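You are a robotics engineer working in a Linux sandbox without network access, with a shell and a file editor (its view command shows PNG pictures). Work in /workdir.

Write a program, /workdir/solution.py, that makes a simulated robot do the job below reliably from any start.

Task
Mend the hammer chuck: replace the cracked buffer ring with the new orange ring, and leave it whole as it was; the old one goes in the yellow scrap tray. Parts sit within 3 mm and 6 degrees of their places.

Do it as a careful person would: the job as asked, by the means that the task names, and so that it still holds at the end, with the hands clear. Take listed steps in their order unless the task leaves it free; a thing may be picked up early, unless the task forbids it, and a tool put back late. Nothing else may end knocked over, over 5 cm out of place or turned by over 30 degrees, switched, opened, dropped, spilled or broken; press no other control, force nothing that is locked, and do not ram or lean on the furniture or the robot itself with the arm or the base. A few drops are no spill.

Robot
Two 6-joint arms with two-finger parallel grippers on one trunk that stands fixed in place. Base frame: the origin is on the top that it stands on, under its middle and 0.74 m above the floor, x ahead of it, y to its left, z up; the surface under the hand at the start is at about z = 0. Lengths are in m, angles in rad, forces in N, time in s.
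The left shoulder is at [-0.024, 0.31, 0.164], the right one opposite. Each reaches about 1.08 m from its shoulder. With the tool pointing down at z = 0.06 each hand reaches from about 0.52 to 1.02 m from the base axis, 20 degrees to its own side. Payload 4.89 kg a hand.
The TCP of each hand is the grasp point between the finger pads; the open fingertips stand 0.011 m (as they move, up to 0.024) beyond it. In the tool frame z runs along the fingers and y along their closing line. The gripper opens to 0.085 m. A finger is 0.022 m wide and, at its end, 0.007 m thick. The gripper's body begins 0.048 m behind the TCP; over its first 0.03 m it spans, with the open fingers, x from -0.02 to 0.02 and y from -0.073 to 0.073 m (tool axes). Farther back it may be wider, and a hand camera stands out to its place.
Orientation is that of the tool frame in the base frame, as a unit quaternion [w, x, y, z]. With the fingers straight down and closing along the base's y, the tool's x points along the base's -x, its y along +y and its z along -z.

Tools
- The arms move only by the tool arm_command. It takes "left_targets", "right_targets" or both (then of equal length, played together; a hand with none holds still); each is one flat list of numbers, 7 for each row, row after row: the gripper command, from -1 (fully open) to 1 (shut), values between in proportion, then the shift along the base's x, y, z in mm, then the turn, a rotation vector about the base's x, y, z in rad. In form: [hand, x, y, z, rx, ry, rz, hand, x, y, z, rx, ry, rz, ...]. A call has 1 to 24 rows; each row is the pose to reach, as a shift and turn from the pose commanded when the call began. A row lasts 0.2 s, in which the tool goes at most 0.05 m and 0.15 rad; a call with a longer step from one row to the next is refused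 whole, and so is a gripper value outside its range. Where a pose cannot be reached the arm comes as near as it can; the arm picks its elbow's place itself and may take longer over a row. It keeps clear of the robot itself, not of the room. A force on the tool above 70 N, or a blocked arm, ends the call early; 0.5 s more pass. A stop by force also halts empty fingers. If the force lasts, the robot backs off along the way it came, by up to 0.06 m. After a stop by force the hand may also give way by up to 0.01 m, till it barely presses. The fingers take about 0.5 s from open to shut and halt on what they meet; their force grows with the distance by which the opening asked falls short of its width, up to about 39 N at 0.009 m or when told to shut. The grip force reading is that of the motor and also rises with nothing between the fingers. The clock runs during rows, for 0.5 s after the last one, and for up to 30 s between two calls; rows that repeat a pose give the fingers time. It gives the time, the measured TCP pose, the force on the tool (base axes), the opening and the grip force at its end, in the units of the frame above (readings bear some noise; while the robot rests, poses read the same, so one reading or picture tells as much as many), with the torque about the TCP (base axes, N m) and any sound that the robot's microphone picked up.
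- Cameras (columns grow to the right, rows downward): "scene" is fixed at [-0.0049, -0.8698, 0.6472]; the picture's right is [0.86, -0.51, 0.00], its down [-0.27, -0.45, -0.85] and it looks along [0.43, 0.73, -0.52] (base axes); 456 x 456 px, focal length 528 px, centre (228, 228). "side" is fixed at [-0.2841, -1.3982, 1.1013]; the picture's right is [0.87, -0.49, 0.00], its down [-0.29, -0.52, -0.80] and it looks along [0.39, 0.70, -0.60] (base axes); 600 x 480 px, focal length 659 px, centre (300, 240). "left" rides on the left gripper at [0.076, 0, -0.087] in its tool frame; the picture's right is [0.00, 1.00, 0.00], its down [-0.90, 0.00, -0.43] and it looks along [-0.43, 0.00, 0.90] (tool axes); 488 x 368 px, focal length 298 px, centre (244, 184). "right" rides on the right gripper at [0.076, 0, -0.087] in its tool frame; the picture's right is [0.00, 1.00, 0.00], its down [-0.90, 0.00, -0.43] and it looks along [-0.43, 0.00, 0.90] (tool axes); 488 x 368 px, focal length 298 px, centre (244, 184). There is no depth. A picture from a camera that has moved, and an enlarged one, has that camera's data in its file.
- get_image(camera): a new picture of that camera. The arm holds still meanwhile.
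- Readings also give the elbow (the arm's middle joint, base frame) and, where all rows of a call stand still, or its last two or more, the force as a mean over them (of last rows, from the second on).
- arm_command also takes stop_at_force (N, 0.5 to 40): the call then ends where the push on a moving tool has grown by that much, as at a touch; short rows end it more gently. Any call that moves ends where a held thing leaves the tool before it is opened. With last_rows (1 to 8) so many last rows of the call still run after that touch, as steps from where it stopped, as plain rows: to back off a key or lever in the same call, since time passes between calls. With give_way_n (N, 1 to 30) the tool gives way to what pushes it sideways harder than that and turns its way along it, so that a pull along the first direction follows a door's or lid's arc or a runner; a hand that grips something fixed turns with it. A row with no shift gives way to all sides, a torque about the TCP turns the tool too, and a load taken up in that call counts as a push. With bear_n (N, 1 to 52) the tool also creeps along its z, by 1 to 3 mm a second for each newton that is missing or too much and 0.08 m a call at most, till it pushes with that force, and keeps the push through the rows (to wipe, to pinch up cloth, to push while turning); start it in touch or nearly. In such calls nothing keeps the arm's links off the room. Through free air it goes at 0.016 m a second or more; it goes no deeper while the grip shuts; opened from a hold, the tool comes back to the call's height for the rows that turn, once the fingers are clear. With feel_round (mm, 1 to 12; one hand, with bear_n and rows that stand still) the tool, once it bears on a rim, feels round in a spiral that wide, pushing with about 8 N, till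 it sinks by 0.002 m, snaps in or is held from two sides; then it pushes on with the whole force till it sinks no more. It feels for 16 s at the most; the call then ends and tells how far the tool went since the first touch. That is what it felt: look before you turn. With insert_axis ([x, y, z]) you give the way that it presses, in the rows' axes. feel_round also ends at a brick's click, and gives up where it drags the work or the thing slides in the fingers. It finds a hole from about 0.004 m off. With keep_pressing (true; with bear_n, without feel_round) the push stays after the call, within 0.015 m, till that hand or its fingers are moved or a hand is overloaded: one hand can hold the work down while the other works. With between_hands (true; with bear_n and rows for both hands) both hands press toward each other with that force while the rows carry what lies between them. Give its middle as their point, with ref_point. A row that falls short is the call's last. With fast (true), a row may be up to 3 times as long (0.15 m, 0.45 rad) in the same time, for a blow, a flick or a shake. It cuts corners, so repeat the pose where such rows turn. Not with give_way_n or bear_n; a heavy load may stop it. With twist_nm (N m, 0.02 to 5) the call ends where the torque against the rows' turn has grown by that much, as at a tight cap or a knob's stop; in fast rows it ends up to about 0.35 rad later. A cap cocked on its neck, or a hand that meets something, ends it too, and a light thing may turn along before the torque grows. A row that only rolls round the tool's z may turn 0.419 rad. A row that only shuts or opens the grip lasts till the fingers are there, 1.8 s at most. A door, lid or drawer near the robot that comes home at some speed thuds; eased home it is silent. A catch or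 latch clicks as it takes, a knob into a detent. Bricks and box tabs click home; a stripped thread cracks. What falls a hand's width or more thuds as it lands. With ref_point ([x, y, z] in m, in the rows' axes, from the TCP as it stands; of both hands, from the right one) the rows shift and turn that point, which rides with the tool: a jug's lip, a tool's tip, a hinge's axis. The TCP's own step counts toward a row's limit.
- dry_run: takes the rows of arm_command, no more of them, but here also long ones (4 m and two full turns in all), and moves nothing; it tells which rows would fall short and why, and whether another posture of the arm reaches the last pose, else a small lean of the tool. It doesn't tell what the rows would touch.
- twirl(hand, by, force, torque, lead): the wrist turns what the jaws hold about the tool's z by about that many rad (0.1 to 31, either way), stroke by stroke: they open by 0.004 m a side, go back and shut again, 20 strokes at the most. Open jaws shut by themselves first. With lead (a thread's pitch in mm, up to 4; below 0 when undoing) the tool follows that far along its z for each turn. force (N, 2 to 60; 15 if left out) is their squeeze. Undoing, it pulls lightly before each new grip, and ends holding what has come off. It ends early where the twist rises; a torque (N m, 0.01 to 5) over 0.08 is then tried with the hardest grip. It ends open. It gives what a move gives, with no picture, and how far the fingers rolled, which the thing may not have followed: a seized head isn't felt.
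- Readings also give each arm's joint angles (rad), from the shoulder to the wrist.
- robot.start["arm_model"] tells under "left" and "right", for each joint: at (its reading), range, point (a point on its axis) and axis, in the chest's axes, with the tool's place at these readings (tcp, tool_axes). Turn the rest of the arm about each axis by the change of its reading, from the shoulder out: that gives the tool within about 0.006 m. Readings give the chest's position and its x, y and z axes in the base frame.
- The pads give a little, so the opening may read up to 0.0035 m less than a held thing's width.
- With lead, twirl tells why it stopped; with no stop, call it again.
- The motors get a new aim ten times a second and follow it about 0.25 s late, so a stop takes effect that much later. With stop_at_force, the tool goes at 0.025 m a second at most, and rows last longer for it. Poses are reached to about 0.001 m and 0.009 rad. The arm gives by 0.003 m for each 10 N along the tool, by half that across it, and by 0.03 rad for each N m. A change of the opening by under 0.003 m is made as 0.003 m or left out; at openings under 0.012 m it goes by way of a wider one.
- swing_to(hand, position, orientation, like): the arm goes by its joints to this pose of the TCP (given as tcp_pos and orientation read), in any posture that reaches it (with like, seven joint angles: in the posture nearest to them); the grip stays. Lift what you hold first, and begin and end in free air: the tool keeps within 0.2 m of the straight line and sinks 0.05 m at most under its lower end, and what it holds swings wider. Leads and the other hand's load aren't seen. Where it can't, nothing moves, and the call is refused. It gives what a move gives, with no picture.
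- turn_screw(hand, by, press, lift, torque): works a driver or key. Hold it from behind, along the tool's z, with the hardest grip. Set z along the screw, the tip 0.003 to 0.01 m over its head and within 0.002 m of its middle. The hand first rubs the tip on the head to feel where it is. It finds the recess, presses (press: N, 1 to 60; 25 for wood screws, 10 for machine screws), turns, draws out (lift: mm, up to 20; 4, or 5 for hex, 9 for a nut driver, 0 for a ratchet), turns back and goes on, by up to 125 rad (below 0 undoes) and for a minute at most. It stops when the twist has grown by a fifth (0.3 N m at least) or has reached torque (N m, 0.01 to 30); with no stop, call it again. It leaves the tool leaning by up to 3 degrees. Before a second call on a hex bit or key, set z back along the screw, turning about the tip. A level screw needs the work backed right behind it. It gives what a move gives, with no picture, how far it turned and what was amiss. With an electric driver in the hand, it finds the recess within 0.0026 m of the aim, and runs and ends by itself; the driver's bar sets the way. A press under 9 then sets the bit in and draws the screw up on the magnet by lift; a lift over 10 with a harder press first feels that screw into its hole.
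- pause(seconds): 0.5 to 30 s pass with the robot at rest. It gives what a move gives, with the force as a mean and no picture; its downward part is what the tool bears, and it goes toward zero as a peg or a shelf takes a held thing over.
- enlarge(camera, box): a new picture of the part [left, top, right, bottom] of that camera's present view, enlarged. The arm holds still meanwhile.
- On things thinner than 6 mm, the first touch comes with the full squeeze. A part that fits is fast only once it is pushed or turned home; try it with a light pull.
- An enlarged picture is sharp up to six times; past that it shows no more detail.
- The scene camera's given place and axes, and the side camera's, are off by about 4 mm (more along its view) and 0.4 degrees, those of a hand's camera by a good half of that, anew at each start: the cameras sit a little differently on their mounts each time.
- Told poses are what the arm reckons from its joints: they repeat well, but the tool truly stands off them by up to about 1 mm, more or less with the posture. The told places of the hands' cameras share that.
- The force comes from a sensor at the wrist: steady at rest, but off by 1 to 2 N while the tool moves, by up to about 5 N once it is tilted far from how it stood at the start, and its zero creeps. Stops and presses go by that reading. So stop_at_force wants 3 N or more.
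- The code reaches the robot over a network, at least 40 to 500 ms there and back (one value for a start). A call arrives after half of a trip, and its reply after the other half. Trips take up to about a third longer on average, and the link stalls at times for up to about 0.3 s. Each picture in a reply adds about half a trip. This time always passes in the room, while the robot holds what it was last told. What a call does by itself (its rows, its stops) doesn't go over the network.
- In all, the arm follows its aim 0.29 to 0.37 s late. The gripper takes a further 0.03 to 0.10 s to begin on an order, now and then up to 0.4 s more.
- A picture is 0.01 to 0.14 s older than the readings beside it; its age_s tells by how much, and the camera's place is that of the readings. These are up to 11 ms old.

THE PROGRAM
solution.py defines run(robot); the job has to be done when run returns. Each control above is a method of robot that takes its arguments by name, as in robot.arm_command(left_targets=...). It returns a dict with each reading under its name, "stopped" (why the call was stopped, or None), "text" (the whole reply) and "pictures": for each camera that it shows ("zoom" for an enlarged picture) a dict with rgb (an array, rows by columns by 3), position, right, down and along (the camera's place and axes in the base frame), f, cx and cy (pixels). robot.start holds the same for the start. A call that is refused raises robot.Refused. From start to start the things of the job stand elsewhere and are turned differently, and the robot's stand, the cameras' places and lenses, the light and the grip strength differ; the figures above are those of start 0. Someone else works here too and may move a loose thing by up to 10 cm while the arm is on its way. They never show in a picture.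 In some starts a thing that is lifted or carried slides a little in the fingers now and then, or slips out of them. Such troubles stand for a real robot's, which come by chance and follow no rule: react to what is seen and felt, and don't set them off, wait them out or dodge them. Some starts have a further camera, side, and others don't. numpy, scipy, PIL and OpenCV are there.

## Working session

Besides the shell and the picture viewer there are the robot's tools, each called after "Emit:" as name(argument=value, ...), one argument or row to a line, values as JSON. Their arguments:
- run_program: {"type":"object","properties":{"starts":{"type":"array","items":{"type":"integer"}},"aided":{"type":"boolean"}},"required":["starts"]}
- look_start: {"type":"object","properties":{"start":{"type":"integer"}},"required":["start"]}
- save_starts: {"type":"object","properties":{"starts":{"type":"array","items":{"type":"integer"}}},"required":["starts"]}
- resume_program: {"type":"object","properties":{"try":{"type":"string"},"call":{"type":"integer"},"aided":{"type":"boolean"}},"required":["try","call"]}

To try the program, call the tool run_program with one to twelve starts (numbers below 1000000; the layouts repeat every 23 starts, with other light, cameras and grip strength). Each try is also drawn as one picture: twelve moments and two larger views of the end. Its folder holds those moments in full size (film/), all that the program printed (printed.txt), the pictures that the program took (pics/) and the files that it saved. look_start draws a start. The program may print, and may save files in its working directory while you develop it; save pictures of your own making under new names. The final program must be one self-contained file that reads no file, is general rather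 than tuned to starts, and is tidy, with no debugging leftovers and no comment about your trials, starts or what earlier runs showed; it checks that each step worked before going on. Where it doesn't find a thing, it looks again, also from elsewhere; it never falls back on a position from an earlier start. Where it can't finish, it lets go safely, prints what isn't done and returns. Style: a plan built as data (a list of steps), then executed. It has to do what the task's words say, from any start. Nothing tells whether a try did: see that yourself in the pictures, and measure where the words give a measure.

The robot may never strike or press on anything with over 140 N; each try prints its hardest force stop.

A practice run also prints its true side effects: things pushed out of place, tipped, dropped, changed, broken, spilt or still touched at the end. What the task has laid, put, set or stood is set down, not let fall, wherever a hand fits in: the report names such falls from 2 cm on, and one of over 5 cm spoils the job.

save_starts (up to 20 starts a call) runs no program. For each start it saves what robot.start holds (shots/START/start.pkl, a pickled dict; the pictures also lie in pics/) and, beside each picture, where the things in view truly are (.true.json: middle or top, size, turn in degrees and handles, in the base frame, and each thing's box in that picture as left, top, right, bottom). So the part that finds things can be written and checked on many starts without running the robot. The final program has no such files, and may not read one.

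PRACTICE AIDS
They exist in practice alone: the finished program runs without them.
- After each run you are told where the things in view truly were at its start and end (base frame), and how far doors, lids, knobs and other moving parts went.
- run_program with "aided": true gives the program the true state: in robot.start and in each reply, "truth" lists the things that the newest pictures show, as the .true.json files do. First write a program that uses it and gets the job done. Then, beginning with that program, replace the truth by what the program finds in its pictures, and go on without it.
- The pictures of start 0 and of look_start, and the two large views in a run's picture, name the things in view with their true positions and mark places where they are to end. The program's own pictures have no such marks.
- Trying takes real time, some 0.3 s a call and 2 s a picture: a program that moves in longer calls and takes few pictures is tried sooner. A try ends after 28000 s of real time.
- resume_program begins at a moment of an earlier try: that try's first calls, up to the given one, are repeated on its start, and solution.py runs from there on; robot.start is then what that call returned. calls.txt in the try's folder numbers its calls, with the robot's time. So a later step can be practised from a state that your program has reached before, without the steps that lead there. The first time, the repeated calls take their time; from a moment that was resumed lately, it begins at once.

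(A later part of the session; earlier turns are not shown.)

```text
in cap t=177.7 pos=[0.3939, -0.145, 0.148] q=[-0.001, -0.001, 1.0, 0.0] F=[-0.6, -0.7, -0.6] T=[0.03, 0.02, -0.01] w=0.0439 gf=31.6 stop=stopped in row 5 (right hand): the force on the tool changed by as muc []
      {'name': 'black dust cap', 'centre': [0.394, -0.145, 0.137], 'size': [0.044, 0.044, 0.024], 'yaw': -63.0, 'tilt': 0, 'foot_top_z': [0.125, 0.149]}
press cap t=179.9 pos=[0.3938, -0.1452, 0.1371] q=[0.0, 0.0, 1.0, 0.0] F=[-0.2, 0.0, 0.2] T=[0.01, -0.04, 0.01] w=0.0439 gf=31.8 stop=None []
      {'name': 'black dust cap', 'centre': [0.394, -0.145, 0.126], 'size': [0.044, 0.044, 0.024], 'yaw': -63.0, 'tilt': 0, 'foot_top_z': [0.114, 0.138]}
  ** call 117 arm_command 181.3 SLID black dust cap [ 0.0002  0.0002 -0.0111] -> [-0.0016 -0.0007 -0.015 ] tilt 0 at [0.393, -0.145, 0.122] w 0.0576 0.1 None
{'name': 'hammer nose barrel', 'centre': [0.394, -0.145, 0.064], 'size': [0.092, 0.092, 0.128], 'yaw': -63.0, 'tilt': 0, 'foot_top_z': [0.0, 0.128]}
{'name': 'black dust cap', 'centre': [0.393, -0.145, 0.122], 'size': [0.044, 0.044, 0.024], 'yaw': -63.0, 'tilt': 0, 'foot_top_z': [0.11, 0.134]}
{'name': 'grey grip sleeve', 'centre': [0.394, -0.145, 0.083], 'size': [0.058, 0.058, 0.05], 'yaw': -62.0, 'tilt': 0, 'foot_top_z': [0.058, 0.108]}
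{'name': 'bronze stop ring', 'centre': [0.394, -0.145, 0.081], 'size': [0.047, 0.047, 0.009], 'yaw': -63.0, 'tilt': 0, 'foot_top_z': [0.076, 0.085]}
{'name': 'cracked buffer ring', 'centre': [0.471, -0.371, 0.011], 'size': [0.048, 0.048, 0.014], 'yaw': -64.0, 'tilt': 0, 'foot_top_z': [0.004, 0.018]}
{'name': 'orange ring', 'centre': [0.394, -0.145, 0.069], 'size': [0.048, 0.048, 0.014], 'yaw': 18.0, 'tilt': 0, 'foot_top_z': [0.062, 0.076]}
{'name': 'yellow scrap tray', 'centre': [0.471, -0.37, 0.015], 'size': [0.12, 0.09, 0.03], 'yaw': -90.0, 'tilt': 0, 'foot_top_z': [0.0, 0.03]}

start 25: the program ran to its end; ended at 201 s after 119 calls; force stops 1, the hardest at 70 N; side effects: none; picture: runs/010_start25/film.png
truly, at the start (base frame, m): hammer nose barrel middle [0.417, -0.155, 0.064], turned -93.0 degrees; orange ring middle [0.347, -0.302, 0.007], turned 60.0 degrees; grey grip sleeve middle [0.417, -0.155, 0.083], turned -93.0 degrees; black dust cap middle [0.417, -0.155, 0.12], turned -93.0 degrees; scrap tray top [0.471, -0.37, 0.004], turned -90.0 degrees; gearbox end cover middle [0.503, -0.6, 0.008], turned -90.0 degrees; short bronze ring gear middle [0.416, -0.6, 0.007], turned -90.0 degrees; upper drill shell middle [0.392, 0.118, 0.012], turned -90.0 degrees; tall black ring gear middle [0.326, -0.6, 0.01], turned -90.0 degrees; yellow scrap tray middle [0.471, -0.37, 0.015], turned -90.0 degrees; large ball bearing middle [0.426, -0.73, 0.005], turned -90.0 degrees; gearbox housing middle [0.336, -0.72, 0.038], turned -90.0 degrees; hammer chuck leaflet middle [0.638, -0.232, 0.133], turned -91.0 degrees; drill battery middle [0.259, 0.165, 0.024], turned -90.0 degrees; mixer gearbox leaflet middle [0.648, -0.845, 0.133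], turned -90.0 degrees; grey terminal block middle [0.491, 0.215, 0.015], turned -90.0 degrees
truly, at the end (base frame, m): hammer nose barrel middle [0.417, -0.155, 0.064], turned -93.0 degrees; orange ring middle [0.417, -0.155, 0.069], turned 61.0 degrees; bronze stop ring middle [0.417, -0.155, 0.081], turned -94.0 degrees; grey grip sleeve middle [0.315, -0.169, 0.025], turned -114.0 degrees; black dust cap middle [0.321, -0.221, 0.012], turned -92.0 degrees; cracked buffer ring middle [0.471, -0.37, 0.011], turned -95.0 degrees; scrap tray top [0.471, -0.37, 0.004], turned -90.0 degrees; hammer chuck leaflet middle [0.638, -0.232, 0.133], turned -91.0 degrees; upper drill shell middle [0.392, 0.118, 0.012], turned -90.0 degrees; green control board middle [0.491, 0.275, 0.016], turned -90.0 degrees; yellow scrap tray middle [0.471, -0.37, 0.015], turned -90.0 degrees; grey terminal block middle [0.491, 0.215, 0.015], turned -90.0 degrees; lower drill shell middle [0.337, 0.316, 0.018], turned -90.0 degrees; blue capacitor middle [0.491, 0.33, 0.015], turned -90.0 degrees; cordless drill leaflet middle [0.637, 0.345, 0.133], turned -90.0 degrees; drill battery middle [0.259, 0.165, 0.024], turned -90.0 degrees
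]
  ** call 112 arm_command 190.4 SLID black dust cap [ 0.0025 -0.019  -0.1573] -> [-0.0965 -0.0665 -0.1624] tilt 0 at [0.321, -0.221, 0.012] w 0.0 17.3 None
  ** call 114 arm_command 192.7 SLID black dust cap [-0.0965 -0.0665 -0.1624] -> [-0.1922 -0.1316 -0.296 ] tilt 0 at [0.321, -0.221, 0.012] w 0.0 17.3 None
over cap t=192.7 pos=[0.5132, -0.0894, 0.308] q=[-0.003, 0.002, 1.0, -0.001] F=[0.2, -0.3, -1.4] T=[0.03, 0.0, -0.01] w=0.0 gf=17.3 stop=None ['stops so far: 1, the hardest at 70 N']
  ** call 115 arm_command 195.2 SLID black dust cap [-0.1922 -0.1316 -0.296 ] -> [-0.1921 -0.1316 -0.2687] tilt 0 at [0.321, -0.221, 0.012] w 0.0 17.3 None
in cap t=195.2 pos=[0.5131, -0.0894, 0.2807] q=[-0.002, 0.002, 1.0, 0.0] F=[-0.5, -0.6, -0.1] T=[0.09, -0.09, 0.01] w=0.0 gf=17.3 stop=None ['stops so far: 1, the hardest at 70 N']
      {'name': 'black dust cap', 'centre': [0.321, -0.221, 0.012], 'size': [0.044, 0.044, 0.024], 'yaw': -92.0, 'tilt': 0, 'foot_top_z': [0.0, 0.024]}
  ** call 116 arm_command 197.3 SLID black dust cap [-0.1921 -0.1316 -0.2687] -> [-0.1923 -0.1317 -0.2558] tilt 0 at [0.321, -0.221, 0.012] w 0.0 16.7 None
press cap t=197.3 pos=[0.5133, -0.0893, 0.2678] q=[-0.003, 0.002, 1.0, 0.0] F=[0.5, -0.6, -0.2] T=[0.09, 0.07, 0.02] w=0.0 gf=16.7 stop=None ['stops so far: 1, the hardest at 70 N']
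      {'name': 'black dust cap', 'centre': [0.321, -0.221, 0.012], 'size': [0.044, 0.044, 0.024], 'yaw': -92.0, 'tilt': 0, 'foot_top_z': [0.0, 0.024]}
{'name': 'hammer nose barrel', 'centre': [0.417, -0.155, 0.064], 'size': [0.092, 0.092, 0.128], 'yaw': -93.0, 'tilt': 0, 'foot_top_z': [0.0, 0.128]}
{'name': 'black dust cap', 'centre': [0.321, -0.221, 0.012], 'size': [0.044, 0.044, 0.024], 'yaw': -92.0, 'tilt': 0, 'foot_top_z': [0.0, 0.024]}
{'name': 'grey grip sleeve', 'centre': [0.315, -0.169, 0.025], 'size': [0.058, 0.058, 0.05], 'yaw': -114.0, 'tilt': 0, 'foot_top_z': [0.0, 0.05]}
{'name': 'bronze stop ring', 'centre': [0.417, -0.155, 0.081], 'size': [0.047, 0.047, 0.009], 'yaw': -94.0, 'tilt': 0, 'foot_top_z': [0.076, 0.085]}
{'name': 'cracked buffer ring', 'centre': [0.471, -0.37, 0.011], 'size': [0.048, 0.048, 0.014], 'yaw': -95.0, 'tilt': 0, 'foot_top_z': [0.004, 0.018]}
{'name': 'orange ring', 'centre': [0.417, -0.155, 0.069], 'size': [0.048, 0.048, 0.014], 'yaw': 61.0, 'tilt': 0, 'foot_top_z': [0.062, 0.076]}
{'name': 'yellow scrap tray', 'centre': [0.471, -0.37, 0.015], 'size': [0.12, 0.09, 0.03], 'yaw': -90.0, 'tilt': 0, 'foot_top_z': [0.0, 0.03]}

start 34: the program ran to its end; ended at 198 s after 119 calls; force stops 1, the hardest at 70 N; side effects: scrap tray was pushed out of place; picture: runs/010_start34/film.png
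truly, at the start (base frame, m): hammer nose barrel middle [0.299, -0.196, 0.064], turned -88.0 degrees; orange ring middle [0.446, -0.367, 0.007], turned -72.0 degrees; grey grip sleeve middle [0.299, -0.196, 0.083], turned -88.0 degrees; black dust cap middle [0.299, -0.196, 0.12], turned -88.0 degrees; scrap tray top [0.447, -0.256, 0.004], turned 156.0 degrees; short bronze ring gear middle [0.416, -0.6, 0.007], turned -90.0 degrees; tall black ring gear middle [0.326, -0.6, 0.01], turned -90.0 degrees; hammer chuck leaflet middle [0.635, -0.216, 0.133], turned -90.0 degrees; gearbox end cover middle [0.503, -0.6, 0.008], turned -90.0 degrees; yellow scrap tray middle [0.447, -0.256, 0.015], turned 156.0 degrees; upper drill shell middle [0.392, 0.118, 0.012], turned -90.0 degrees; gearbox housing middle [0.336, -0.72, 0.038], turned -90.0 degrees; large ball bearing middle [0.426, -0.73, 0.005], turned -90.0 degrees; grey terminal block middle [0.491, 0.215, 0.015], turned -90.0 degrees
truly, at the end (base frame, m): hammer nose barrel middle [0.299, -0.196, 0.064], turned -88.0 degrees; orange ring middle [0.446, -0.368, 0.007], turned -73.0 degrees; grey grip sleeve middle [0.299, -0.196, 0.075], turned -86.0 degrees; black dust cap middle [0.299, -0.196, 0.12], turned -86.0 degrees; cracked buffer ring middle [0.446, -0.367, 0.025], turned -85.0 degrees; scrap tray top [0.448, -0.367, 0.018], turned 152.0 degrees; yellow scrap tray middle [0.448, -0.367, 0.029], turned 152.0 degrees; green control board middle [0.491, 0.275, 0.016], turned -90.0 degrees; grey terminal block middle [0.491, 0.215, 0.015], turned -90.0 degrees; hammer chuck leaflet middle [0.635, -0.216, 0.133], turned -90.0 degrees; lower drill shell middle [0.337, 0.316, 0.018], turned -90.0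 degrees; blue capacitor middle [0.491, 0.33, 0.015], turned -90.0 degrees; cordless drill leaflet middle [0.637, 0.345, 0.133], turned -90.0 degrees; upper drill shell middle [0.392, 0.118, 0.012], turned -90.0 degrees; drill motor middle [0.494, 0.41, 0.018], turned -90.0 degrees
2009, -0.1598, 0.0256] q=[0.0, 0.0, 1.0, -0.003] F=[-0.6, -0.5, 3.3] T=[-0.07, 0.05, 0.01] w=0.0344 gf=25.3 stop=None ['stops so far: 1, the hardest at 70 N']
lifted cap t=184.9 pos=[0.2009, -0.1599, 0.1748] q=[0.0, 0.0, 1.0, -0.003] F=[0.9, 0.1, -0.8] T=[-0.01, 0.13, -0.01] w=0.0344 gf=25.3 stop=None ['stops so far: 1, the hardest at 70 N']
over cap t=188.8 pos=[0.2985, -0.1956, 0.1594] q=[0.001, 0.0, 1.0, -0.001] F=[0.6, -0.2, -0.4] T=[0.03, 0.08, 0.01] w=0.0436 gf=28.2 stop=None ['stops so far: 1, the hardest at 70 N']
in cap t=191.5 pos=[0.2987, -0.1958, 0.1341] q=[0.001, 0.0, 1.0, -0.001] F=[1.2, 0.6, 1.2] T=[-0.07, 0.14, 0.02] w=0.044 gf=28.5 stop=stopped in row 8 (right hand): the force on the tool changed by as muc ['stops so far: 1, the hardest at 70 N']
      {'name': 'black dust cap', 'centre': [0.299, -0.196, 0.122], 'size': [0.044, 0.044, 0.024], 'yaw': -86.0, 'tilt': 0, 'foot_top_z': [0.109, 0.134]}
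  ** call 116 arm_command 193.7 SLID black dust cap [ 0.0003 -0.0002 -0.0121] -> [-0.0002 -0.0004 -0.0096] tilt 0 at [0.299, -0.196, 0.12] w 0.044 28.2 None
  ** call 116 ['heard: snap']
press cap t=193.7 pos=[0.2992, -0.1956, 0.1296] q=[0.003, 0.001, 1.0, -0.001] F=[-3.4, -2.0, 21.4] T=[-0.13, 0.21, -0.05] w=0.044 gf=28.2 stop=None ['heard: snap', 'stops so far: 1, the hardest at 70 N']
      {'name': 'black dust cap', 'centre': [0.299, -0.196, 0.12], 'size': [0.044, 0.044, 0.024], 'yaw': -86.0, 'tilt': 0, 'foot_top_z': [0.108, 0.132]}
{'name': 'hammer nose barrel', 'centre': [0.299, -0.196, 0.064], 'size': [0.092, 0.092, 0.128], 'yaw': -88.0, 'tilt': 0, 'foot_top_z': [0.0, 0.128]}
{'name': 'black dust cap', 'centre': [0.299, -0.196, 0.12], 'size': [0.044, 0.044, 0.024], 'yaw': -86.0, 'tilt': 0, 'foot_top_z': [0.108, 0.132]}
{'name': 'grey grip sleeve', 'centre': [0.299, -0.196, 0.075], 'size': [0.058, 0.058, 0.05], 'yaw': -86.0, 'tilt': 0, 'foot_top_z': [0.05, 0.1]}
{'name': 'bronze stop ring', 'centre': [0.299, -0.196, 0.067], 'size': [0.047, 0.047, 0.009], 'yaw': -87.0, 'tilt': 0, 'foot_top_z': [0.062, 0.071]}
{'name': 'cracked buffer ring', 'centre': [0.446, -0.367, 0.025], 'size': [0.048, 0.048, 0.014], 'yaw': -85.0, 'tilt': 0, 'foot_top_z': [0.018, 0.032]}
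{'name': 'orange ring', 'centre': [0.446, -0.368, 0.007], 'size': [0.048, 0.048, 0.014], 'yaw': -73.0, 'tilt': 0, 'foot_top_z': [0.0, 0.014]}
{'name': 'yellow scrap tray', 'centre': [0.448, -0.367, 0.029], 'size': [0.12, 0.09, 0.03], 'yaw': 152.0, 'tilt': 0, 'foot_top_z': [0.014, 0.044]}

start 37: the program crashed; ended at 3 s after 1 calls; force stops 0; side effects: none; picture: runs/010_start37/film.png
truly, at the start (base frame, m): hammer nose barrel middle [0.401, -0.287, 0.064], turned -151.0 degrees; orange ring middle [0.352, -0.454, 0.007], turned 36.0 degrees; grey grip sleeve middle [0.401, -0.287, 0.083], turned -151.0 degrees; black dust cap middle [0.401, -0.287, 0.12], turned -151.0 degrees; scrap tray top [0.471, -0.47, 0.004], turned -90.0 degrees; upper drill shell middle [0.392, 0.018, 0.012], turned -90.0 degrees; grey terminal block middle [0.491, 0.115, 0.015], turned -90.0 degrees; yellow scrap tray middle [0.471, -0.47, 0.015], turned -90.0 degrees; hammer chuck leaflet middle [0.635, -0.259, 0.133], turned -91.0 degrees; cordless drill leaflet middle [0.637, 0.245, 0.133], turned -90.0 degrees; tall black ring gear middle [0.326, -0.7, 0.01], turned -90.0 degrees; green control board middle [0.491, 0.175, 0.016], turned -90.0 degrees; short bronze ring gear middle [0.416, -0.7, 0.007], turned -90.0 degrees; blue capacitor middle [0.491, 0.23, 0.015], turned -90.0 degrees; gearbox end cover middle [0.503, -0.7, 0.008], turned -90.0 degrees; gearbox housing middle [0.336, -0.82, 0.038], turned -90.0 degrees
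truly, at the end (base frame, m): hammer nose barrel middle [0.401, -0.287, 0.064], turned -151.0 degrees; orange ring middle [0.352, -0.454, 0.007], turned 36.0 degrees; grey grip sleeve middle [0.401, -0.287, 0.083], turned -151.0 degrees; black dust cap middle [0.401, -0.287, 0.12], turned -151.0 degrees; scrap tray top [0.471, -0.47, 0.004], turned -90.0 degrees; cordless drill leaflet middle [0.637, 0.245, 0.133], turned -90.0 degrees; blue capacitor middle [0.491, 0.23, 0.015], turned -90.0 degrees; lower drill shell middle [0.337, 0.216, 0.018], turned -90.0 degrees; drill motor middle [0.494, 0.31, 0.018], turned -90.0 degrees; green control board middle [0.491, 0.175, 0.016], turned -90.0 degrees; grey terminal block middle [0.491, 0.115, 0.015], turned -90.0 degrees; yellow scrap tray middle [0.471, -0.47, 0.015], turned -90.0 degrees; tall black ring gear middle [0.326, -0.7, 0.01], turned -90.0 degrees; short bronze ring gear middle [0.416, -0.7, 0.007], turned -90.0 degrees; drill battery middle [0.259, 0.065, 0.024], turned -90.0 degrees; upper drill shell middle [0.392, 0.018, 0.012], turned -90.0 degrees
Traceback (most recent call last):
  File "solution.py", line 89, in run
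    spots[k]=np.array(min(c)[1:]); obst.append(spots[k])
                      ~~~^^^
ValueError: min() iterable argument is empty

start 38: the program crashed; ended at 2 s after 1 calls; force stops 0; side effects: none; picture: runs/010_start38/film.png
truly, at the start (base frame, m): hammer nose barrel middle [0.345, -0.323, 0.064], turned -32.0 degrees; orange ring middle [0.357, -0.54, 0.007], turned 118.0 degrees; grey grip sleeve middle [0.345, -0.323, 0.083], turned -32.0 degrees; black dust cap middle [0.345, -0.323, 0.12], turned -32.0 degrees; scrap tray top [0.471, -0.52, 0.004], turned -90.0 degrees; yellow scrap tray middle [0.471, -0.52, 0.015], turned -90.0 degrees; hammer chuck leaflet middle [0.633, -0.359, 0.133], turned -90.0 degrees; upper drill shell middle [0.392, -0.032, 0.012], turned -90.0 degrees; drill battery middle [0.259, 0.015, 0.024], turned -90.0 degrees; gearbox end cover middle [0.503, -0.75, 0.008], turned -90.0 degrees; grey terminal block middle [0.491, 0.065, 0.015], turned -90.0 degrees; short bronze ring gear middle [0.416, -0.75, 0.007], turned -90.0 degrees; green control board middle [0.491, 0.125, 0.016], turned -90.0 degrees; lower drill shell middle [0.337, 0.166, 0.018], turned -90.0 degrees; tall black ring gear middle [0.326, -0.75, 0.01], turned -90.0 degrees; blue capacitor middle [0.491, 0.18, 0.015], turned -90.0 degrees
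truly, at the end (base frame, m): hammer nose barrel middle [0.345, -0.323, 0.064], turned -32.0 degrees; orange ring middle [0.357, -0.54, 0.007], turned 118.0 degrees; grey grip sleeve middle [0.345, -0.323, 0.083], turned -32.0 degrees; black dust cap middle [0.345, -0.323, 0.12], turned -32.0 degrees; scrap tray top [0.471, -0.52, 0.004], turned -90.0 degrees; yellow scrap tray middle [0.471, -0.52, 0.015], turned -90.0 degrees; hammer chuck leaflet middle [0.633, -0.359, 0.133], turned -90.0 degrees; drill motor middle [0.494, 0.26, 0.018], turned -90.0 degrees; cordless drill leaflet middle [0.637, 0.195, 0.133], turned -90.0 degrees; blue capacitor middle [0.491, 0.18, 0.015], turned -90.0 degrees; lower drill shell middle [0.337, 0.166, 0.018], turned -90.0 degrees; green control board middle [0.491, 0.125, 0.016], turned -90.0 degrees; gearbox end cover middle [0.503, -0.75, 0.008], turned -90.0 degrees; short bronze ring gear middle [0.416, -0.75, 0.007], turned -90.0 degrees; grey terminal block middle [0.491, 0.065, 0.015], turned -90.0 degrees; tall black ring gear middle [0.326, -0.75, 0.01], turned -90.0 degrees
Traceback (most recent call last):
  File "solution.py", line 89, in run
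    spots[k]=np.array(min(c)[1:]); obst.append(spots[k])
                      ~~~^^^
ValueError: min() iterable argument is empty

start 46: the program ran to its end; ended at 181 s after 119 calls; force stops 0; side effects: none; picture: runs/010_start46/film.png
truly, at the start (base frame, m): hammer nose barrel middle [0.394, -0.145, 0.064], turned -63.0 degrees; orange ring middle [0.321, -0.308, 0.007], turned 14.0 degrees; grey grip sleeve middle [0.394, -0.145, 0.083], turned -63.0 degrees; black dust cap middle [0.394, -0.145, 0.12], turned -63.0 degrees; scrap tray top [0.471, -0.37, 0.004], turned -90.0 degrees; upper drill shell middle [0.392, 0.118, 0.012], turned -90.0 degrees; tall black ring gear middle [0.326, -0.6, 0.01], turned -90.0 degrees; hammer chuck leaflet middle [0.64, -0.2, 0.133], turned -93.0 degrees; short bronze ring gear middle [0.416, -0.6, 0.007], turned -90.0 degrees; drill battery middle [0.259, 0.165, 0.024], turned -90.0 degrees; gearbox end cover middle [0.503, -0.6, 0.008], turned -90.0 degrees; yellow scrap tray middle [0.471, -0.37, 0.015], turned -90.0 degrees; gearbox housing middle [0.336, -0.72, 0.038], turned -90.0 degrees; grey terminal block middle [0.491, 0.215, 0.015], turned -90.0 degrees; large ball bearing middle [0.426, -0.73, 0.005], turned -90.0 degrees
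truly, at the end (base frame, m): hammer nose barrel middle [0.394, -0.145, 0.064], turned -63.0 degrees; orange ring middle [0.394, -0.145, 0.069], turned 15.0 degrees; grey grip sleeve middle [0.394, -0.145, 0.075], turned -62.0 degrees; black dust cap middle [0.394, -0.145, 0.12], turned -65.0 degrees; cracked buffer ring middle [0.472, -0.37, 0.011], turned -64.0 degrees; scrap tray top [0.471, -0.37, 0.004], turned -90.0 degrees; hammer chuck leaflet middle [0.64, -0.2, 0.133], turned -93.0 degrees; yellow scrap tray middle [0.471, -0.37, 0.015], turned -90.0 degrees; upper drill shell middle [0.392, 0.118, 0.012], turned -90.0 degrees; green control board middle [0.491, 0.275, 0.016], turned -90.0 degrees; grey terminal block middle [0.491, 0.215, 0.015], turned -90.0 degrees; lower drill shell middle [0.337, 0.316, 0.018], turned -90.0 degrees; blue capacitor middle [0.491, 0.33, 0.015], turned -90.0 degrees; cordless drill leaflet middle [0.637, 0.345, 0.133], turned -90.0 degrees; drill battery middle [0.259, 0.165, 0.024], turned -90.0 degrees; drill motor middle [0.494, 0.41, 0.018], turned -90.0 degrees
34.6 stop=None []
      {'name': 'grey grip sleeve', 'centre': [0.394, -0.145, 0.081], 'size': [0.058, 0.058, 0.05], 'yaw': -62.0, 'tilt': 0, 'foot_top_z': [0.055, 0.106]}
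  ** call 101 arm_command 155.9 SLID grey grip sleeve [-0.0002  0.     -0.0098] -> [-0.0002  0.0001 -0.0158] tilt 0 at [0.394, -0.145, 0.075] w 0.072 0.1 None
grip cap t=165.6 pos=[0.2904, -0.1599, 0.0252] q=[-0.003, 0.0, 1.0, -0.003] F=[0.8, 0.6, 1.1] T=[-0.03, 0.12, -0.02] w=0.0336 gf=27.5 stop=None []
lifted cap t=170.4 pos=[0.2902, -0.1598, 0.1746] q=[-0.003, 0.0, 1.0, -0.004] F=[0.9, -1.1, -0.8] T=[0.16, 0.12, 0.0] w=0.0333 gf=29.7 stop=None []
over cap t=173.1 pos=[0.3941, -0.1454, 0.1596] q=[0.001, 0.0, 1.0, 0.003] F=[1.6, 0.4, 0.4] T=[-0.06, 0.19, 0.01] w=0.0387 gf=36.1 stop=None []
in cap t=175.7 pos=[0.3946, -0.1452, 0.1334] q=[0.001, 0.0, 1.0, 0.003] F=[0.4, 0.5, 2.3] T=[-0.08, 0.06, -0.01] w=0.0435 gf=35.1 stop=stopped in row 8 (right hand): the force on the tool changed by as muc []
      {'name': 'black dust cap', 'centre': [0.394, -0.145, 0.122], 'size': [0.044, 0.044, 0.024], 'yaw': -64.0, 'tilt': 0, 'foot_top_z': [0.109, 0.134]}
  ** call 116 ['heard: snap']
press cap t=177.7 pos=[0.395, -0.1451, 0.1315] q=[0.003, -0.001, 1.0, 0.003] F=[-3.3, 0.0, 27.6] T=[-0.18, 0.18, 0.07] w=0.0435 gf=35.0 stop=None ['heard: snap']
      {'name': 'black dust cap', 'centre': [0.394, -0.145, 0.12], 'size': [0.044, 0.044, 0.024], 'yaw': -65.0, 'tilt': 0, 'foot_top_z': [0.108, 0.132]}
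{'name': 'hammer nose barrel', 'centre': [0.394, -0.145, 0.064], 'size': [0.092, 0.092, 0.128], 'yaw': -63.0, 'tilt': 0, 'foot_top_z': [0.0, 0.128]}
{'name': 'black dust cap', 'centre': [0.394, -0.145, 0.12], 'size': [0.044, 0.044, 0.024], 'yaw': -65.0, 'tilt': 0, 'foot_top_z': [0.108, 0.132]}
{'name': 'grey grip sleeve', 'centre': [0.394, -0.145, 0.075], 'size': [0.058, 0.058, 0.05], 'yaw': -62.0, 'tilt': 0, 'foot_top_z': [0.05, 0.1]}
{'name': 'bronze stop ring', 'centre': [0.201, -0.101, 0.005], 'size': [0.047, 0.047, 0.009], 'yaw': -73.0, 'tilt': 0, 'foot_top_z': [0.0, 0.009]}
{'name': 'cracked buffer ring', 'centre': [0.472, -0.37, 0.011], 'size': [0.048, 0.048, 0.014], 'yaw': -64.0, 'tilt': 0, 'foot_top_z': [0.004, 0.018]}
{'name': 'orange ring', 'centre': [0.394, -0.145, 0.069], 'size': [0.048, 0.048, 0.014], 'yaw': 15.0, 'tilt': 0, 'foot_top_z': [0.062, 0.076]}
{'name': 'yellow scrap tray', 'centre': [0.471, -0.37, 0.015], 'size': [0.12, 0.09, 0.03], 'yaw': -90.0, 'tilt': 0, 'foot_top_z': [0.0, 0.03]}

start 48: the program ran to its end; ended at 198 s after 119 calls; force stops 0; side effects: none; picture: runs/010_start48/film.png
truly, at the start (base frame, m): hammer nose barrel middle [0.417, -0.155, 0.064], turned -93.0 degrees; orange ring middle [0.347, -0.302, 0.007], turned 60.0 degrees; grey grip sleeve middle [0.417, -0.155, 0.083], turned -93.0 degrees; black dust cap middle [0.417, -0.155, 0.12], turned -93.0 degrees; scrap tray top [0.471, -0.37, 0.004], turned -90.0 degrees; upper drill shell middle [0.392, 0.118, 0.012], turned -90.0 degrees; hammer chuck leaflet middle [0.638, -0.232, 0.133], turned -91.0 degrees; grey terminal block middle [0.491, 0.215, 0.015], turned -90.0 degrees; gearbox end cover middle [0.503, -0.6, 0.008], turned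 -90.0 degrees; short bronze ring gear middle [0.416, -0.6, 0.007], turned -90.0 degrees; green control board middle [0.491, 0.275, 0.016], turned -90.0 degrees; mixer gearbox leaflet middle [0.648, -0.845, 0.133], turned -90.0 degrees; cordless drill leaflet middle [0.637, 0.345, 0.133], turned -90.0 degrees; large ball bearing middle [0.426, -0.73, 0.005], turned -90.0 degrees; tall black ring gear middle [0.326, -0.6, 0.01], turned -90.0 degrees; yellow scrap tray middle [0.471, -0.37, 0.015], turned -90.0 degrees
truly, at the end (base frame, m): hammer nose barrel middle [0.417, -0.155, 0.064], turned -93.0 degrees; orange ring middle [0.417, -0.155, 0.069], turned 63.0 degrees; grey grip sleeve middle [0.417, -0.155, 0.083], turned -94.0 degrees; black dust cap middle [0.417, -0.155, 0.12], turned -95.0 degrees; cracked buffer ring middle [0.472, -0.369, 0.011], turned -95.0 degrees; scrap tray top [0.471, -0.37, 0.004], turned -90.0 degrees; hammer chuck leaflet middle [0.638, -0.232, 0.133], turned -91.0 degrees; yellow scrap tray middle [0.471, -0.37, 0.015], turned -90.0 degrees; upper drill shell middle [0.392, 0.118, 0.012], turned -90.0 degrees; green control board middle [0.491, 0.275, 0.016], turned -90.0 degrees; grey terminal block middle [0.491, 0.215, 0.015], turned -90.0 degrees; lower drill shell middle [0.337, 0.316, 0.018], turned -90.0 degrees; blue capacitor middle [0.491, 0.33, 0.015], turned -90.0 degrees; cordless drill leaflet middle [0.637, 0.345, 0.133], turned -90.0 degrees; drill battery middle [0.259, 0.165, 0.024], turned -90.0 degrees; drill motor middle [0.494, 0.41, 0.018], turned -90.0 degrees
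 0.083] w 0.072 0.1 None
grip cap t=180.6 pos=[0.3202, -0.1995, 0.025] q=[-0.001, 0.0, 1.0, 0.0] F=[-0.3, 0.6, 0.8] T=[-0.08, -0.05, 0.0] w=0.0331 gf=30.8 stop=None []
lifted cap t=185.7 pos=[0.3202, -0.199, 0.175] q=[-0.001, 0.0, 1.0, 0.0] F=[0.4, -0.1, -0.4] T=[0.0, 0.05, -0.01] w=0.0331 gf=29.6 stop=None []
over cap t=188.8 pos=[0.4169, -0.1556, 0.16] q=[-0.001, 0.0, 1.0, 0.001] F=[0.2, 0.4, 0.4] T=[-0.07, 0.01, 0.0] w=0.0367 gf=34.6 stop=None []
  ** call 115 arm_command 191.6 SLID black dust cap [ 0.0001 -0.0004 -0.013 ] -> [-0.0001  0.0005 -0.0111] tilt 0 at [0.417, -0.155, 0.122] w 0.0436 33.6 stopped in row 8 (right hand): the force on the tool changed by as much as was asked; the commanded pose now lies on the row's line, as far along as the tool got
in cap t=191.6 pos=[0.4171, -0.1555, 0.1331] q=[-0.001, 0.0, 1.0, 0.0] F=[0.2, 0.4, 1.3] T=[-0.05, 0.0, 0.0] w=0.0436 gf=33.6 stop=stopped in row 8 (right hand): the force on the tool changed by as muc []
      {'name': 'black dust cap', 'centre': [0.417, -0.155, 0.122], 'size': [0.044, 0.044, 0.024], 'yaw': -95.0, 'tilt': 0, 'foot_top_z': [0.109, 0.134]}
  ** call 116 ['heard: snap']
press cap t=193.7 pos=[0.4172, -0.155, 0.131] q=[0.001, -0.001, 1.0, 0.0] F=[-5.9, -2.9, 26.4] T=[-0.07, 0.14, 0.06] w=0.0436 gf=33.8 stop=None ['heard: snap']
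      {'name': 'black dust cap', 'centre': [0.417, -0.155, 0.12], 'size': [0.044, 0.044, 0.024], 'yaw': -95.0, 'tilt': 0, 'foot_top_z': [0.108, 0.132]}
{'name': 'hammer nose barrel', 'centre': [0.417, -0.155, 0.064], 'size': [0.092, 0.092, 0.128], 'yaw': -93.0, 'tilt': 0, 'foot_top_z': [0.0, 0.128]}
{'name': 'black dust cap', 'centre': [0.417, -0.155, 0.12], 'size': [0.044, 0.044, 0.024], 'yaw': -95.0, 'tilt': 0, 'foot_top_z': [0.108, 0.132]}
{'name': 'grey grip sleeve', 'centre': [0.417, -0.155, 0.083], 'size': [0.058, 0.058, 0.05], 'yaw': -94.0, 'tilt': 0, 'foot_top_z': [0.058, 0.108]}
{'name': 'bronze stop ring', 'centre': [0.417, -0.155, 0.081], 'size': [0.047, 0.047, 0.009], 'yaw': -97.0, 'tilt': 0, 'foot_top_z': [0.076, 0.085]}
{'name': 'cracked buffer ring', 'centre': [0.472, -0.369, 0.011], 'size': [0.048, 0.048, 0.014], 'yaw': -95.0, 'tilt': 0, 'foot_top_z': [0.004, 0.018]}
{'name': 'orange ring', 'centre': [0.417, -0.155, 0.069], 'size': [0.048, 0.048, 0.014], 'yaw': 63.0, 'tilt': 0, 'foot_top_z': [0.062, 0.076]}
{'name': 'yellow scrap tray', 'centre': [0.471, -0.37, 0.015], 'size': [0.12, 0.09, 0.03], 'yaw': -90.0, 'tilt': 0, 'foot_top_z': [0.0, 0.03]}
```

```bash
cd /workdir; for s in 0 2 11 23 25 34 46 48; do echo == $s; grep -E "^  \*\*|^in (new|stop|sleeve)|^grip (new|old)|^lifted (new|old)" runs/010_start$s/printed.txt | grep -v -E "heard: (pop|snap)" | sed -E 's/q=\[[^]]*\] //; s/T=\[[^]]*\] //; s/arm_command//; s/\(right hand\).*//' | cut -c1-175 | head -17; done
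```

```text
== 0
grip old t=82.9 pos=[0.3937, -0.1447, 0.0859] F=[0.0, -0.5, -0.1] w=0.0481 gf=3.1 stop=None []
  ** call 52  87.0 SLID cracked buffer ring [ 0.0004  0.     -0.0168] -> [ 0.0004 -0.0005 -0.0217] tilt 2 at [0.394, -0.146, 0.152] w 0.0471 0.3 None
lifted old t=87.0 pos=[0.3936, -0.1455, 0.1737] F=[0.3, -0.6, -0.9] w=0.0471 gf=0.3 stop=None []
  ** call 55  93.3 SLID cracked buffer ring [ 0.0002  0.0002 -0.0233] -> [ 0.     -0.0005 -0.0142] tilt 0 at [0.471, -0.37, 0.011] w 0.0471 1.3 stopped in row 6 
grip new t=107.6 pos=[0.3213, -0.3074, 0.0237] F=[0.5, -0.1, 0.1] w=0.0471 gf=0.4 stop=None []
lifted new t=112.8 pos=[0.3206, -0.3076, 0.1736] F=[0.2, -0.2, -0.9] w=0.0471 gf=0.8 stop=None []
  ** call 70  121.4 SLID orange ring [-0.0002  0.0004 -0.0164] -> [-0.0004  0.0003 -0.0144] tilt 0 at [0.394, -0.145, 0.069] w 0.0481 2.0 None
in new t=121.4 pos=[0.3944, -0.1453, 0.0834] F=[0.1, -0.1, -0.8] w=0.0481 gf=2.0 stop=None []
in stop t=149.0 pos=[0.394, -0.145, 0.0991] F=[-0.2, -0.2, 0.1] w=0.0467 gf=39.4 stop=stopped in row 16 
in sleeve t=176.3 pos=[0.3932, -0.1449, 0.0933] F=[-0.7, 0.1, 0.7] w=0.0576 gf=38.4 stop=stopped in row 20 
  ** call 117  205.1 SLID black dust cap [ 0.      0.0001 -0.0111] -> [ 0.      0.0001 -0.0141] tilt 0 at [0.394, -0.145, 0.122] w 0.0583 0.1 None
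== 2
grip old t=67.7 pos=[0.4169, -0.1549, 0.0858] F=[0.3, -0.1, 0.6] w=0.048 gf=3.0 stop=None []
  ** call 52  71.2 SLID cracked buffer ring [ 0.0001  0.     -0.0166] -> [-0.0014 -0.0001 -0.0199] tilt 7 at [0.416, -0.155, 0.154] w 0.0477 1.4 None
lifted old t=71.2 pos=[0.4174, -0.1549, 0.1739] F=[0.0, 0.5, 0.0] w=0.0477 gf=1.4 stop=None []
  ** call 55  76.8 SLID cracked buffer ring [-0.0011  0.     -0.0206] -> [-0.0012  0.0001 -0.0143] tilt 0 at [0.47, -0.37, 0.011] w 0.0477 1.1 stopped in row 6 
grip new t=87.8 pos=[0.3472, -0.3013, 0.0235] F=[-0.4, 0.6, 1.2] w=0.0477 gf=0.4 stop=None []
lifted new t=92.5 pos=[0.3468, -0.3019, 0.173] F=[0.2, 0.2, 0.3] w=0.0477 gf=0.5 stop=None []
in new t=99.7 pos=[0.4174, -0.1546, 0.0875] F=[0.0, -0.5, 2.3] w=0.048 gf=2.3 stop=None []
in stop t=123.8 pos=[0.416, -0.1548, 0.0998] F=[-0.3, -0.1, 0.8] w=0.0467 gf=35.9 stop=stopped in row 16 
in sleeve t=145.4 pos=[0.4172, -0.1547, 0.1331] F=[0.2, 0.4, -0.4] w=0.0579 gf=35.4 stop=stopped in row 12 
  ** call 101  146.8 SLID grey grip sleeve [-0.0002 -0.0003 -0.0101] -> [-0.0012 -0.0003 -0.0502] tilt 0 at [0.416, -0.155, 0.083] w 0.072 0.0 None
== 11
grip old t=71.9 pos=[0.2977, -0.1956, 0.0849] F=[0.6, -0.8, 0.4] w=0.048 gf=1.1 stop=None []
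  ** call 52  75.6 SLID cracked buffer ring [ 0.0012 -0.0003 -0.0159] -> [ 0.001  -0.0004 -0.019 ] tilt 1 at [0.299, -0.196, 0.154] w 0.0475 0.5 None
lifted old t=75.6 pos=[0.298, -0.1956, 0.173] F=[0.3, 0.3, -1.0] w=0.0475 gf=0.5 stop=None []
  ** call 55  81.2 SLID cracked buffer ring [ 0.0009 -0.0005 -0.0193] -> [ 0.0005 -0.0002 -0.0146] tilt 0 at [0.447, -0.256, 0.011] w 0.048 1.4 stopped in row 6 
  ** call 57  84.6 MOVED cracked buffer ring [0.447, -0.256, 0.011] -> [0.448, -0.256, 0.185] tilt 0 yaw -87.0 -87.0
  ** call 57  84.6 MOVED yellow scrap tray [0.447, -0.256, 0.015] -> [0.447, -0.256, 0.189] tilt 0 yaw 156.0 156.0
  ** call 59  87.0 MOVED cracked buffer ring [0.448, -0.256, 0.185] -> [0.447, -0.368, 0.186] tilt 1 yaw -87.0 -87.0
  ** call 59  87.0 MOVED yellow scrap tray [0.447, -0.256, 0.189] -> [0.446, -0.368, 0.19] tilt 1 yaw 156.0 155.0
  ** call 63  92.0 MOVED cracked buffer ring [0.448, -0.369, 0.187] -> [0.447, -0.367, 0.023] tilt 0 yaw -88.0 -88.0
  ** call 63  92.0 MOVED yellow scrap tray [0.447, -0.368, 0.191] -> [0.446, -0.368, 0.027] tilt 0 yaw 155.0 154.0
grip new t=93.7 pos=[0.4461, -0.368, 0.0379] F=[-2.3, 1.3, 13.5] w=0.0451 gf=5.9 stop=stopped in row 2 
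  ** call 66  98.9 SLID orange ring [ 0.0002  0.0003 -0.0322] -> [ 0.0006 -0.0002 -0.1658] tilt 0 at [0.446, -0.368, 0.007] w 0.0475 0.1 None
  ** call 66  98.9 MOVED cracked buffer ring [0.446, -0.368, 0.025] -> [0.446, -0.368, 0.158] tilt 0 yaw -88.0 -88.0
lifted new t=98.9 pos=[0.4454, -0.3678, 0.1728] F=[-0.1, 0.3, -0.4] w=0.0475 gf=0.1 stop=None ['stops so far: 1, the hardest at 70 N']
  ** call 67  100.9 SLID orange ring [ 0.0006 -0.0002 -0.1658] -> [ 0.1471 -0.1725 -0.1663] tilt 0 at [0.446, -0.368, 0.007] w 0.0475 0.9 None
  ** call 67  100.9 MOVED cracked buffer ring [0.446, -0.368, 0.158] -> [0.299, -0.196, 0.159] tilt 0 yaw -88.0 -89.0
  ** call 69  103.4 SLID orange ring [ 0.1471 -0.1725 -0.1663] -> [ 0.294  -0.3443 -0.3006] tilt 0 at [0.446, -0.368, 0.007] w 0.0475 0.9 None
== 23
grip old t=72.1 pos=[0.394, -0.145, 0.0855] F=[0.1, -0.5, 0.6] w=0.048 gf=2.3 stop=None []
  ** call 52  75.8 SLID cracked buffer ring [-0.0001  0.     -0.0165] -> [ 0.      0.0003 -0.0198] tilt 4 at [0.394, -0.145, 0.153] w 0.0476 0.8 None
lifted old t=75.8 pos=[0.394, -0.1453, 0.1728] F=[0.2, -0.1, -0.1] w=0.0476 gf=0.8 stop=None []
  ** call 55  81.5 SLID cracked buffer ring [ 0.0002  0.0002 -0.02  ] -> [-0.0003 -0.0002 -0.0138] tilt 0 at [0.471, -0.371, 0.011] w 0.0476 0.9 None
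grip new t=93.8 pos=[0.3206, -0.3082, 0.0243] F=[0.6, 0.0, 0.4] w=0.0476 gf=0.1 stop=None []
lifted new t=98.7 pos=[0.3211, -0.3075, 0.174] F=[0.3, -0.5, 0.2] w=0.0476 gf=0.8 stop=None []
  ** call 70  106.5 SLID orange ring [ 0.0001 -0.0004 -0.0174] -> [-0.0003 -0.0002 -0.0134] tilt 1 at [0.394, -0.145, 0.071] w 0.048 1.0 None
in new t=106.5 pos=[0.3943, -0.1448, 0.0844] F=[0.4, -0.1, 0.3] w=0.048 gf=1.0 stop=None []
  ** call 71  107.9 SLID orange ring [-0.0003 -0.0002 -0.0134] -> [-0.0003 -0.0002 -0.0154] tilt 0 at [0.394, -0.145, 0.069] w 0.0616 0.0 None
in stop t=131.2 pos=[0.3938, -0.1452, 0.0996] F=[0.1, -0.3, 0.3] w=0.0468 gf=30.9 stop=stopped in row 16 
in sleeve t=155.4 pos=[0.3943, -0.1451, 0.0929] F=[-0.1, -0.4, 0.7] w=0.0576 gf=31.1 stop=stopped in row 20 
  ** call 117  181.3 SLID black dust cap [ 0.0002  0.0002 -0.0111] -> [-0.0016 -0.0007 -0.015 ] tilt 0 at [0.393, -0.145, 0.122] w 0.0576 0.1 None
== 25
grip old t=77.5 pos=[0.4177, -0.1554, 0.086] F=[0.4, -0.2, -0.7] w=0.048 gf=1.4 stop=None []
  ** call 52  81.3 SLID cracked buffer ring [-0.0004  0.0003 -0.0173] -> [-0.0001  0.0005 -0.0222] tilt 1 at [0.417, -0.155, 0.151] w 0.048 1.0 None
lifted old t=81.3 pos=[0.4171, -0.1555, 0.1732] F=[0.7, -0.1, -1.4] w=0.048 gf=1.0 stop=None []
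  ** call 55  87.4 SLID cracked buffer ring [-0.0001 -0.0002 -0.0212] -> [-0.0002 -0.0001 -0.0141] tilt 0 at [0.471, -0.37, 0.011] w 0.0476 0.7 stopped in row 6 
grip new t=100.2 pos=[0.3468, -0.3021, 0.0238] F=[0.2, 0.2, 0.1] w=0.0472 gf=0.7 stop=None []
lifted new t=105.2 pos=[0.3469, -0.3014, 0.174] F=[-0.7, -0.6, -1.2] w=0.0472 gf=0.3 stop=None []
in new t=113.3 pos=[0.4173, -0.1553, 0.0861] F=[-0.3, -0.7, 2.3] w=0.048 gf=2.6 stop=None []
in stop t=139.6 pos=[0.4167, -0.1552, 0.0995] F=[-0.3, -0.4, -0.4] w=0.0468 gf=23.9 stop=stopped in row 16 
  ** call 97  158.9 SLID grey grip sleeve [ 0.0007  0.0001 -0.0108] -> [-0.0752  0.0169 -0.1586] tilt 1 at [0.317, -0.131, 0.026] w 0.0043 0.1 stopped in row 5 
  ** call 97 ['heard: thud']
  ** call 99  161.4 SLID grey grip sleeve [-0.0752  0.0169 -0.1586] -> [-0.1815  0.0232 -0.2935] tilt 0 at [0.314, -0.14, 0.025] w 0.0 19.0 None
  ** call 100  166.2 SLID grey grip sleeve [-0.1815  0.0232 -0.2935] -> [-0.1814  0.0227 -0.2156] tilt 0 at [0.314, -0.14, 0.025] w 0.0 19.3 None
in sleeve t=166.2 pos=[0.4954, -0.1627, 0.2406] F=[-0.2, 0.2, -0.5] w=0.0 gf=19.3 stop=None []
  ** call 108  177.4 MOVED grey grip sleeve [0.314, -0.14, 0.025] -> [0.315, -0.161, 0.029] tilt 10 yaw -113.0 -114.0
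  ** call 108  177.4 MOVED black dust cap [0.319, -0.2, 0.012] -> [0.319, -0.209, 0.012] tilt 0 yaw -93.0 -93.0
  ** call 109  183.7 MOVED black dust cap [0.319, -0.209, 0.012] -> [0.32, -0.212, 0.01] tilt 0 yaw -93.0 -94.0
  ** call 110  185.4 MOVED grey grip sleeve [0.316, -0.162, 0.027] -> [0.316, -0.165, 0.028] tilt 5 yaw -114.0 -114.0
== 34
grip old t=77.8 pos=[0.2978, -0.1955, 0.0852] F=[0.4, 0.7, 0.5] w=0.048 gf=2.2 stop=None []
  ** call 52  81.6 SLID cracked buffer ring [ 0.0012 -0.0003 -0.0161] -> [-0.0002 -0.0002 -0.0216] tilt 4 at [0.299, -0.196, 0.152] w 0.0476 1.4 None
lifted old t=81.6 pos=[0.2992, -0.1958, 0.1736] F=[0.7, 1.1, -0.6] w=0.0476 gf=1.4 stop=None []
  ** call 55  87.4 SLID cracked buffer ring [-0.0003  0.0001 -0.0215] -> [-0.0006  0.     -0.0143] tilt 0 at [0.446, -0.256, 0.011] w 0.0476 1.8 stopped in row 6 
  ** call 57  91.0 MOVED cracked buffer ring [0.446, -0.257, 0.011] -> [0.446, -0.257, 0.186] tilt 0 yaw -84.0 -84.0
  ** call 57  91.0 MOVED yellow scrap tray [0.447, -0.256, 0.015] -> [0.447, -0.256, 0.19] tilt 0 yaw 156.0 156.0
  ** call 59  93.7 MOVED cracked buffer ring [0.446, -0.257, 0.186] -> [0.445, -0.367, 0.185] tilt 0 yaw -84.0 -84.0
  ** call 59  93.7 MOVED yellow scrap tray [0.447, -0.256, 0.19] -> [0.446, -0.367, 0.189] tilt 0 yaw 156.0 156.0
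  ** call 63  99.3 MOVED cracked buffer ring [0.446, -0.367, 0.187] -> [0.446, -0.366, 0.023] tilt 0 yaw -85.0 -86.0
  ** call 63  99.3 MOVED yellow scrap tray [0.447, -0.367, 0.191] -> [0.447, -0.367, 0.027] tilt 0 yaw 155.0 153.0
grip new t=100.6 pos=[0.4466, -0.3672, 0.0379] F=[0.8, 0.5, 6.0] w=0.0444 gf=6.7 stop=stopped in row 1 
  ** call 66  106.1 SLID orange ring [-0.0002 -0.0011 -0.0323] -> [-0.0002 -0.001  -0.1664] tilt 0 at [0.446, -0.368, 0.007] w 0.0488 0.0 None
lifted new t=106.1 pos=[0.4462, -0.367, 0.1734] F=[0.5, 0.5, -0.4] w=0.0488 gf=0.0 stop=None ['stops so far: 1, the hardest at 70 N']
  ** call 67  108.5 SLID orange ring [-0.0002 -0.001  -0.1664] -> [ 0.1473 -0.1721 -0.1658] tilt 0 at [0.446, -0.368, 0.007] w 0.0484 0.0 None
  ** call 69  111.2 SLID orange ring [ 0.1473 -0.1721 -0.1658] -> [ 0.294  -0.3439 -0.2997] tilt 0 at [0.446, -0.368, 0.007] w 0.0484 0.0 None
  ** call 70  116.0 SLID orange ring [ 0.294  -0.3439 -0.2997] -> [ 0.2934 -0.3441 -0.2263] tilt 0 at [0.446, -0.368, 0.007] w 0.0484 0.1 None
in new t=116.0 pos=[0.1526, -0.0239, 0.2333] F=[0.5, 0.4, -0.5] w=0.0484 gf=0.1 stop=None ['stops so far: 1, the hardest at 70 N']
== 46
grip old t=71.7 pos=[0.3932, -0.145, 0.0856] F=[0.7, 0.6, 0.2] w=0.048 gf=2.2 stop=None []
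  ** call 52  75.3 SLID cracked buffer ring [ 0.0003 -0.0005 -0.017 ] -> [ 0.0004  0.     -0.0196] tilt 5 at [0.394, -0.145, 0.154] w 0.0477 0.7 None
lifted old t=75.3 pos=[0.3936, -0.145, 0.1736] F=[0.0, -0.2, -0.9] w=0.0477 gf=0.7 stop=None []
  ** call 55  81.0 SLID cracked buffer ring [-0.0003  0.0003 -0.0193] -> [ 0.0001 -0.0002 -0.0146] tilt 0 at [0.472, -0.37, 0.011] w 0.0477 0.8 stopped in row 6 
grip new t=93.5 pos=[0.321, -0.3076, 0.0241] F=[0.8, 0.0, 0.5] w=0.0477 gf=0.0 stop=None []
lifted new t=98.3 pos=[0.3204, -0.3079, 0.1735] F=[1.4, 1.1, -0.5] w=0.0477 gf=0.5 stop=None []
in new t=106.0 pos=[0.3946, -0.1449, 0.0846] F=[0.4, -0.3, 1.7] w=0.048 gf=1.9 stop=None []
  ** call 81  122.4 SLID bronze stop ring [-0.0002 -0.0008 -0.0201] -> [ 6.000e-04 -1.000e-04 -1.602e-01] tilt 0 at [0.201, -0.101, 0.014] w 0.0 27.3 stopped in row 15 
  ** call 81 ['heard: thud']
  ** call 82  124.2 SLID bronze stop ring [ 6.000e-04 -1.000e-04 -1.602e-01] -> [-0.1931  0.0443 -0.1679] tilt 0 at [0.201, -0.101, 0.005] w 0.0 27.1 None
in stop t=130.5 pos=[0.5874, -0.189, 0.2464] F=[0.1, 0.2, 0.6] w=0.0 gf=26.9 stop=None []
in sleeve t=154.5 pos=[0.3942, -0.145, 0.0908] F=[1.4, 0.7, 0.0] w=0.0576 gf=34.6 stop=None []
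  ** call 101  155.9 SLID grey grip sleeve [-0.0002  0.     -0.0098] -> [-0.0002  0.0001 -0.0158] tilt 0 at [0.394, -0.145, 0.075] w 0.072 0.1 None
== 48
grip old t=79.5 pos=[0.4176, -0.155, 0.0854] F=[0.3, 0.2, 0.3] w=0.0481 gf=2.4 stop=None []
  ** call 52  83.3 SLID cracked buffer ring [-0.0001 -0.0001 -0.0163] -> [ 0.      0.0002 -0.0191] tilt 10 at [0.417, -0.155, 0.154] w 0.0475 1.1 None
lifted old t=83.3 pos=[0.417, -0.1552, 0.1731] F=[-0.1, 0.2, -0.6] w=0.0475 gf=1.1 stop=None []
  ** call 55  89.5 SLID cracked buffer ring [ 0.0002 -0.0005 -0.0192] -> [ 0.0003  0.0006 -0.0142] tilt 0 at [0.472, -0.369, 0.011] w 0.0475 1.3 stopped in row 6 
grip new t=102.8 pos=[0.3468, -0.3018, 0.0233] F=[-0.1, -0.3, 0.4] w=0.0475 gf=0.6 stop=None []
  ** call 66  107.9 SLID orange ring [-0.0007 -0.0003 -0.0173] -> [-0.0001  0.0001 -0.0209] tilt 0 at [0.347, -0.302, 0.153] w 0.0481 1.2 None
lifted new t=107.9 pos=[0.3471, -0.3021, 0.1739] F=[-0.1, 0.3, -0.5] w=0.0481 gf=1.2 stop=None []
  ** call 67  109.9 SLID orange ring [-0.0001  0.0001 -0.0209] -> [-0.0003  0.     -0.023 ] tilt 0 at [0.417, -0.155, 0.15] w 0.0475 0.6 None
  ** call 69  111.4 SLID orange ring [-0.0003  0.     -0.023 ] -> [-0.0004  0.0003 -0.0261] tilt 1 at [0.417, -0.155, 0.139] w 0.0475 0.0 None
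in new t=116.2 pos=[0.4172, -0.1549, 0.0952] F=[0.2, 0.6, 0.0] w=0.0481 gf=0.9 stop=stopped in row 19 
  ** call 82  137.0 SLID bronze stop ring [-0.0005  0.0002 -0.0195] -> [ 0.      0.0001 -0.0238] tilt 1 at [0.417, -0.155, 0.149] w 0.0464 31.1 None
in stop t=142.7 pos=[0.4172, -0.1548, 0.1042] F=[-2.0, -0.1, 4.7] w=0.0464 gf=31.8 stop=None []
in sleeve t=167.6 pos=[0.4173, -0.1549, 0.1328] F=[-0.1, 0.1, -0.6] w=0.058 gf=32.9 stop=stopped in row 12 
  ** call 101  169.1 SLID grey grip sleeve [-0.0003 -0.0001 -0.0098] -> [-0.0003 -0.0001 -0.0498] tilt 0 at [0.417, -0.155, 0.083] w 0.072 0.1 None
  ** call 115  191.6 SLID black dust cap [ 0.0001 -0.0004 -0.013 ] -> [-0.0001  0.0005 -0.0111] tilt 0 at [0.417, -0.155, 0.122] w 0.0436 33.6 stopped in row 8 
```

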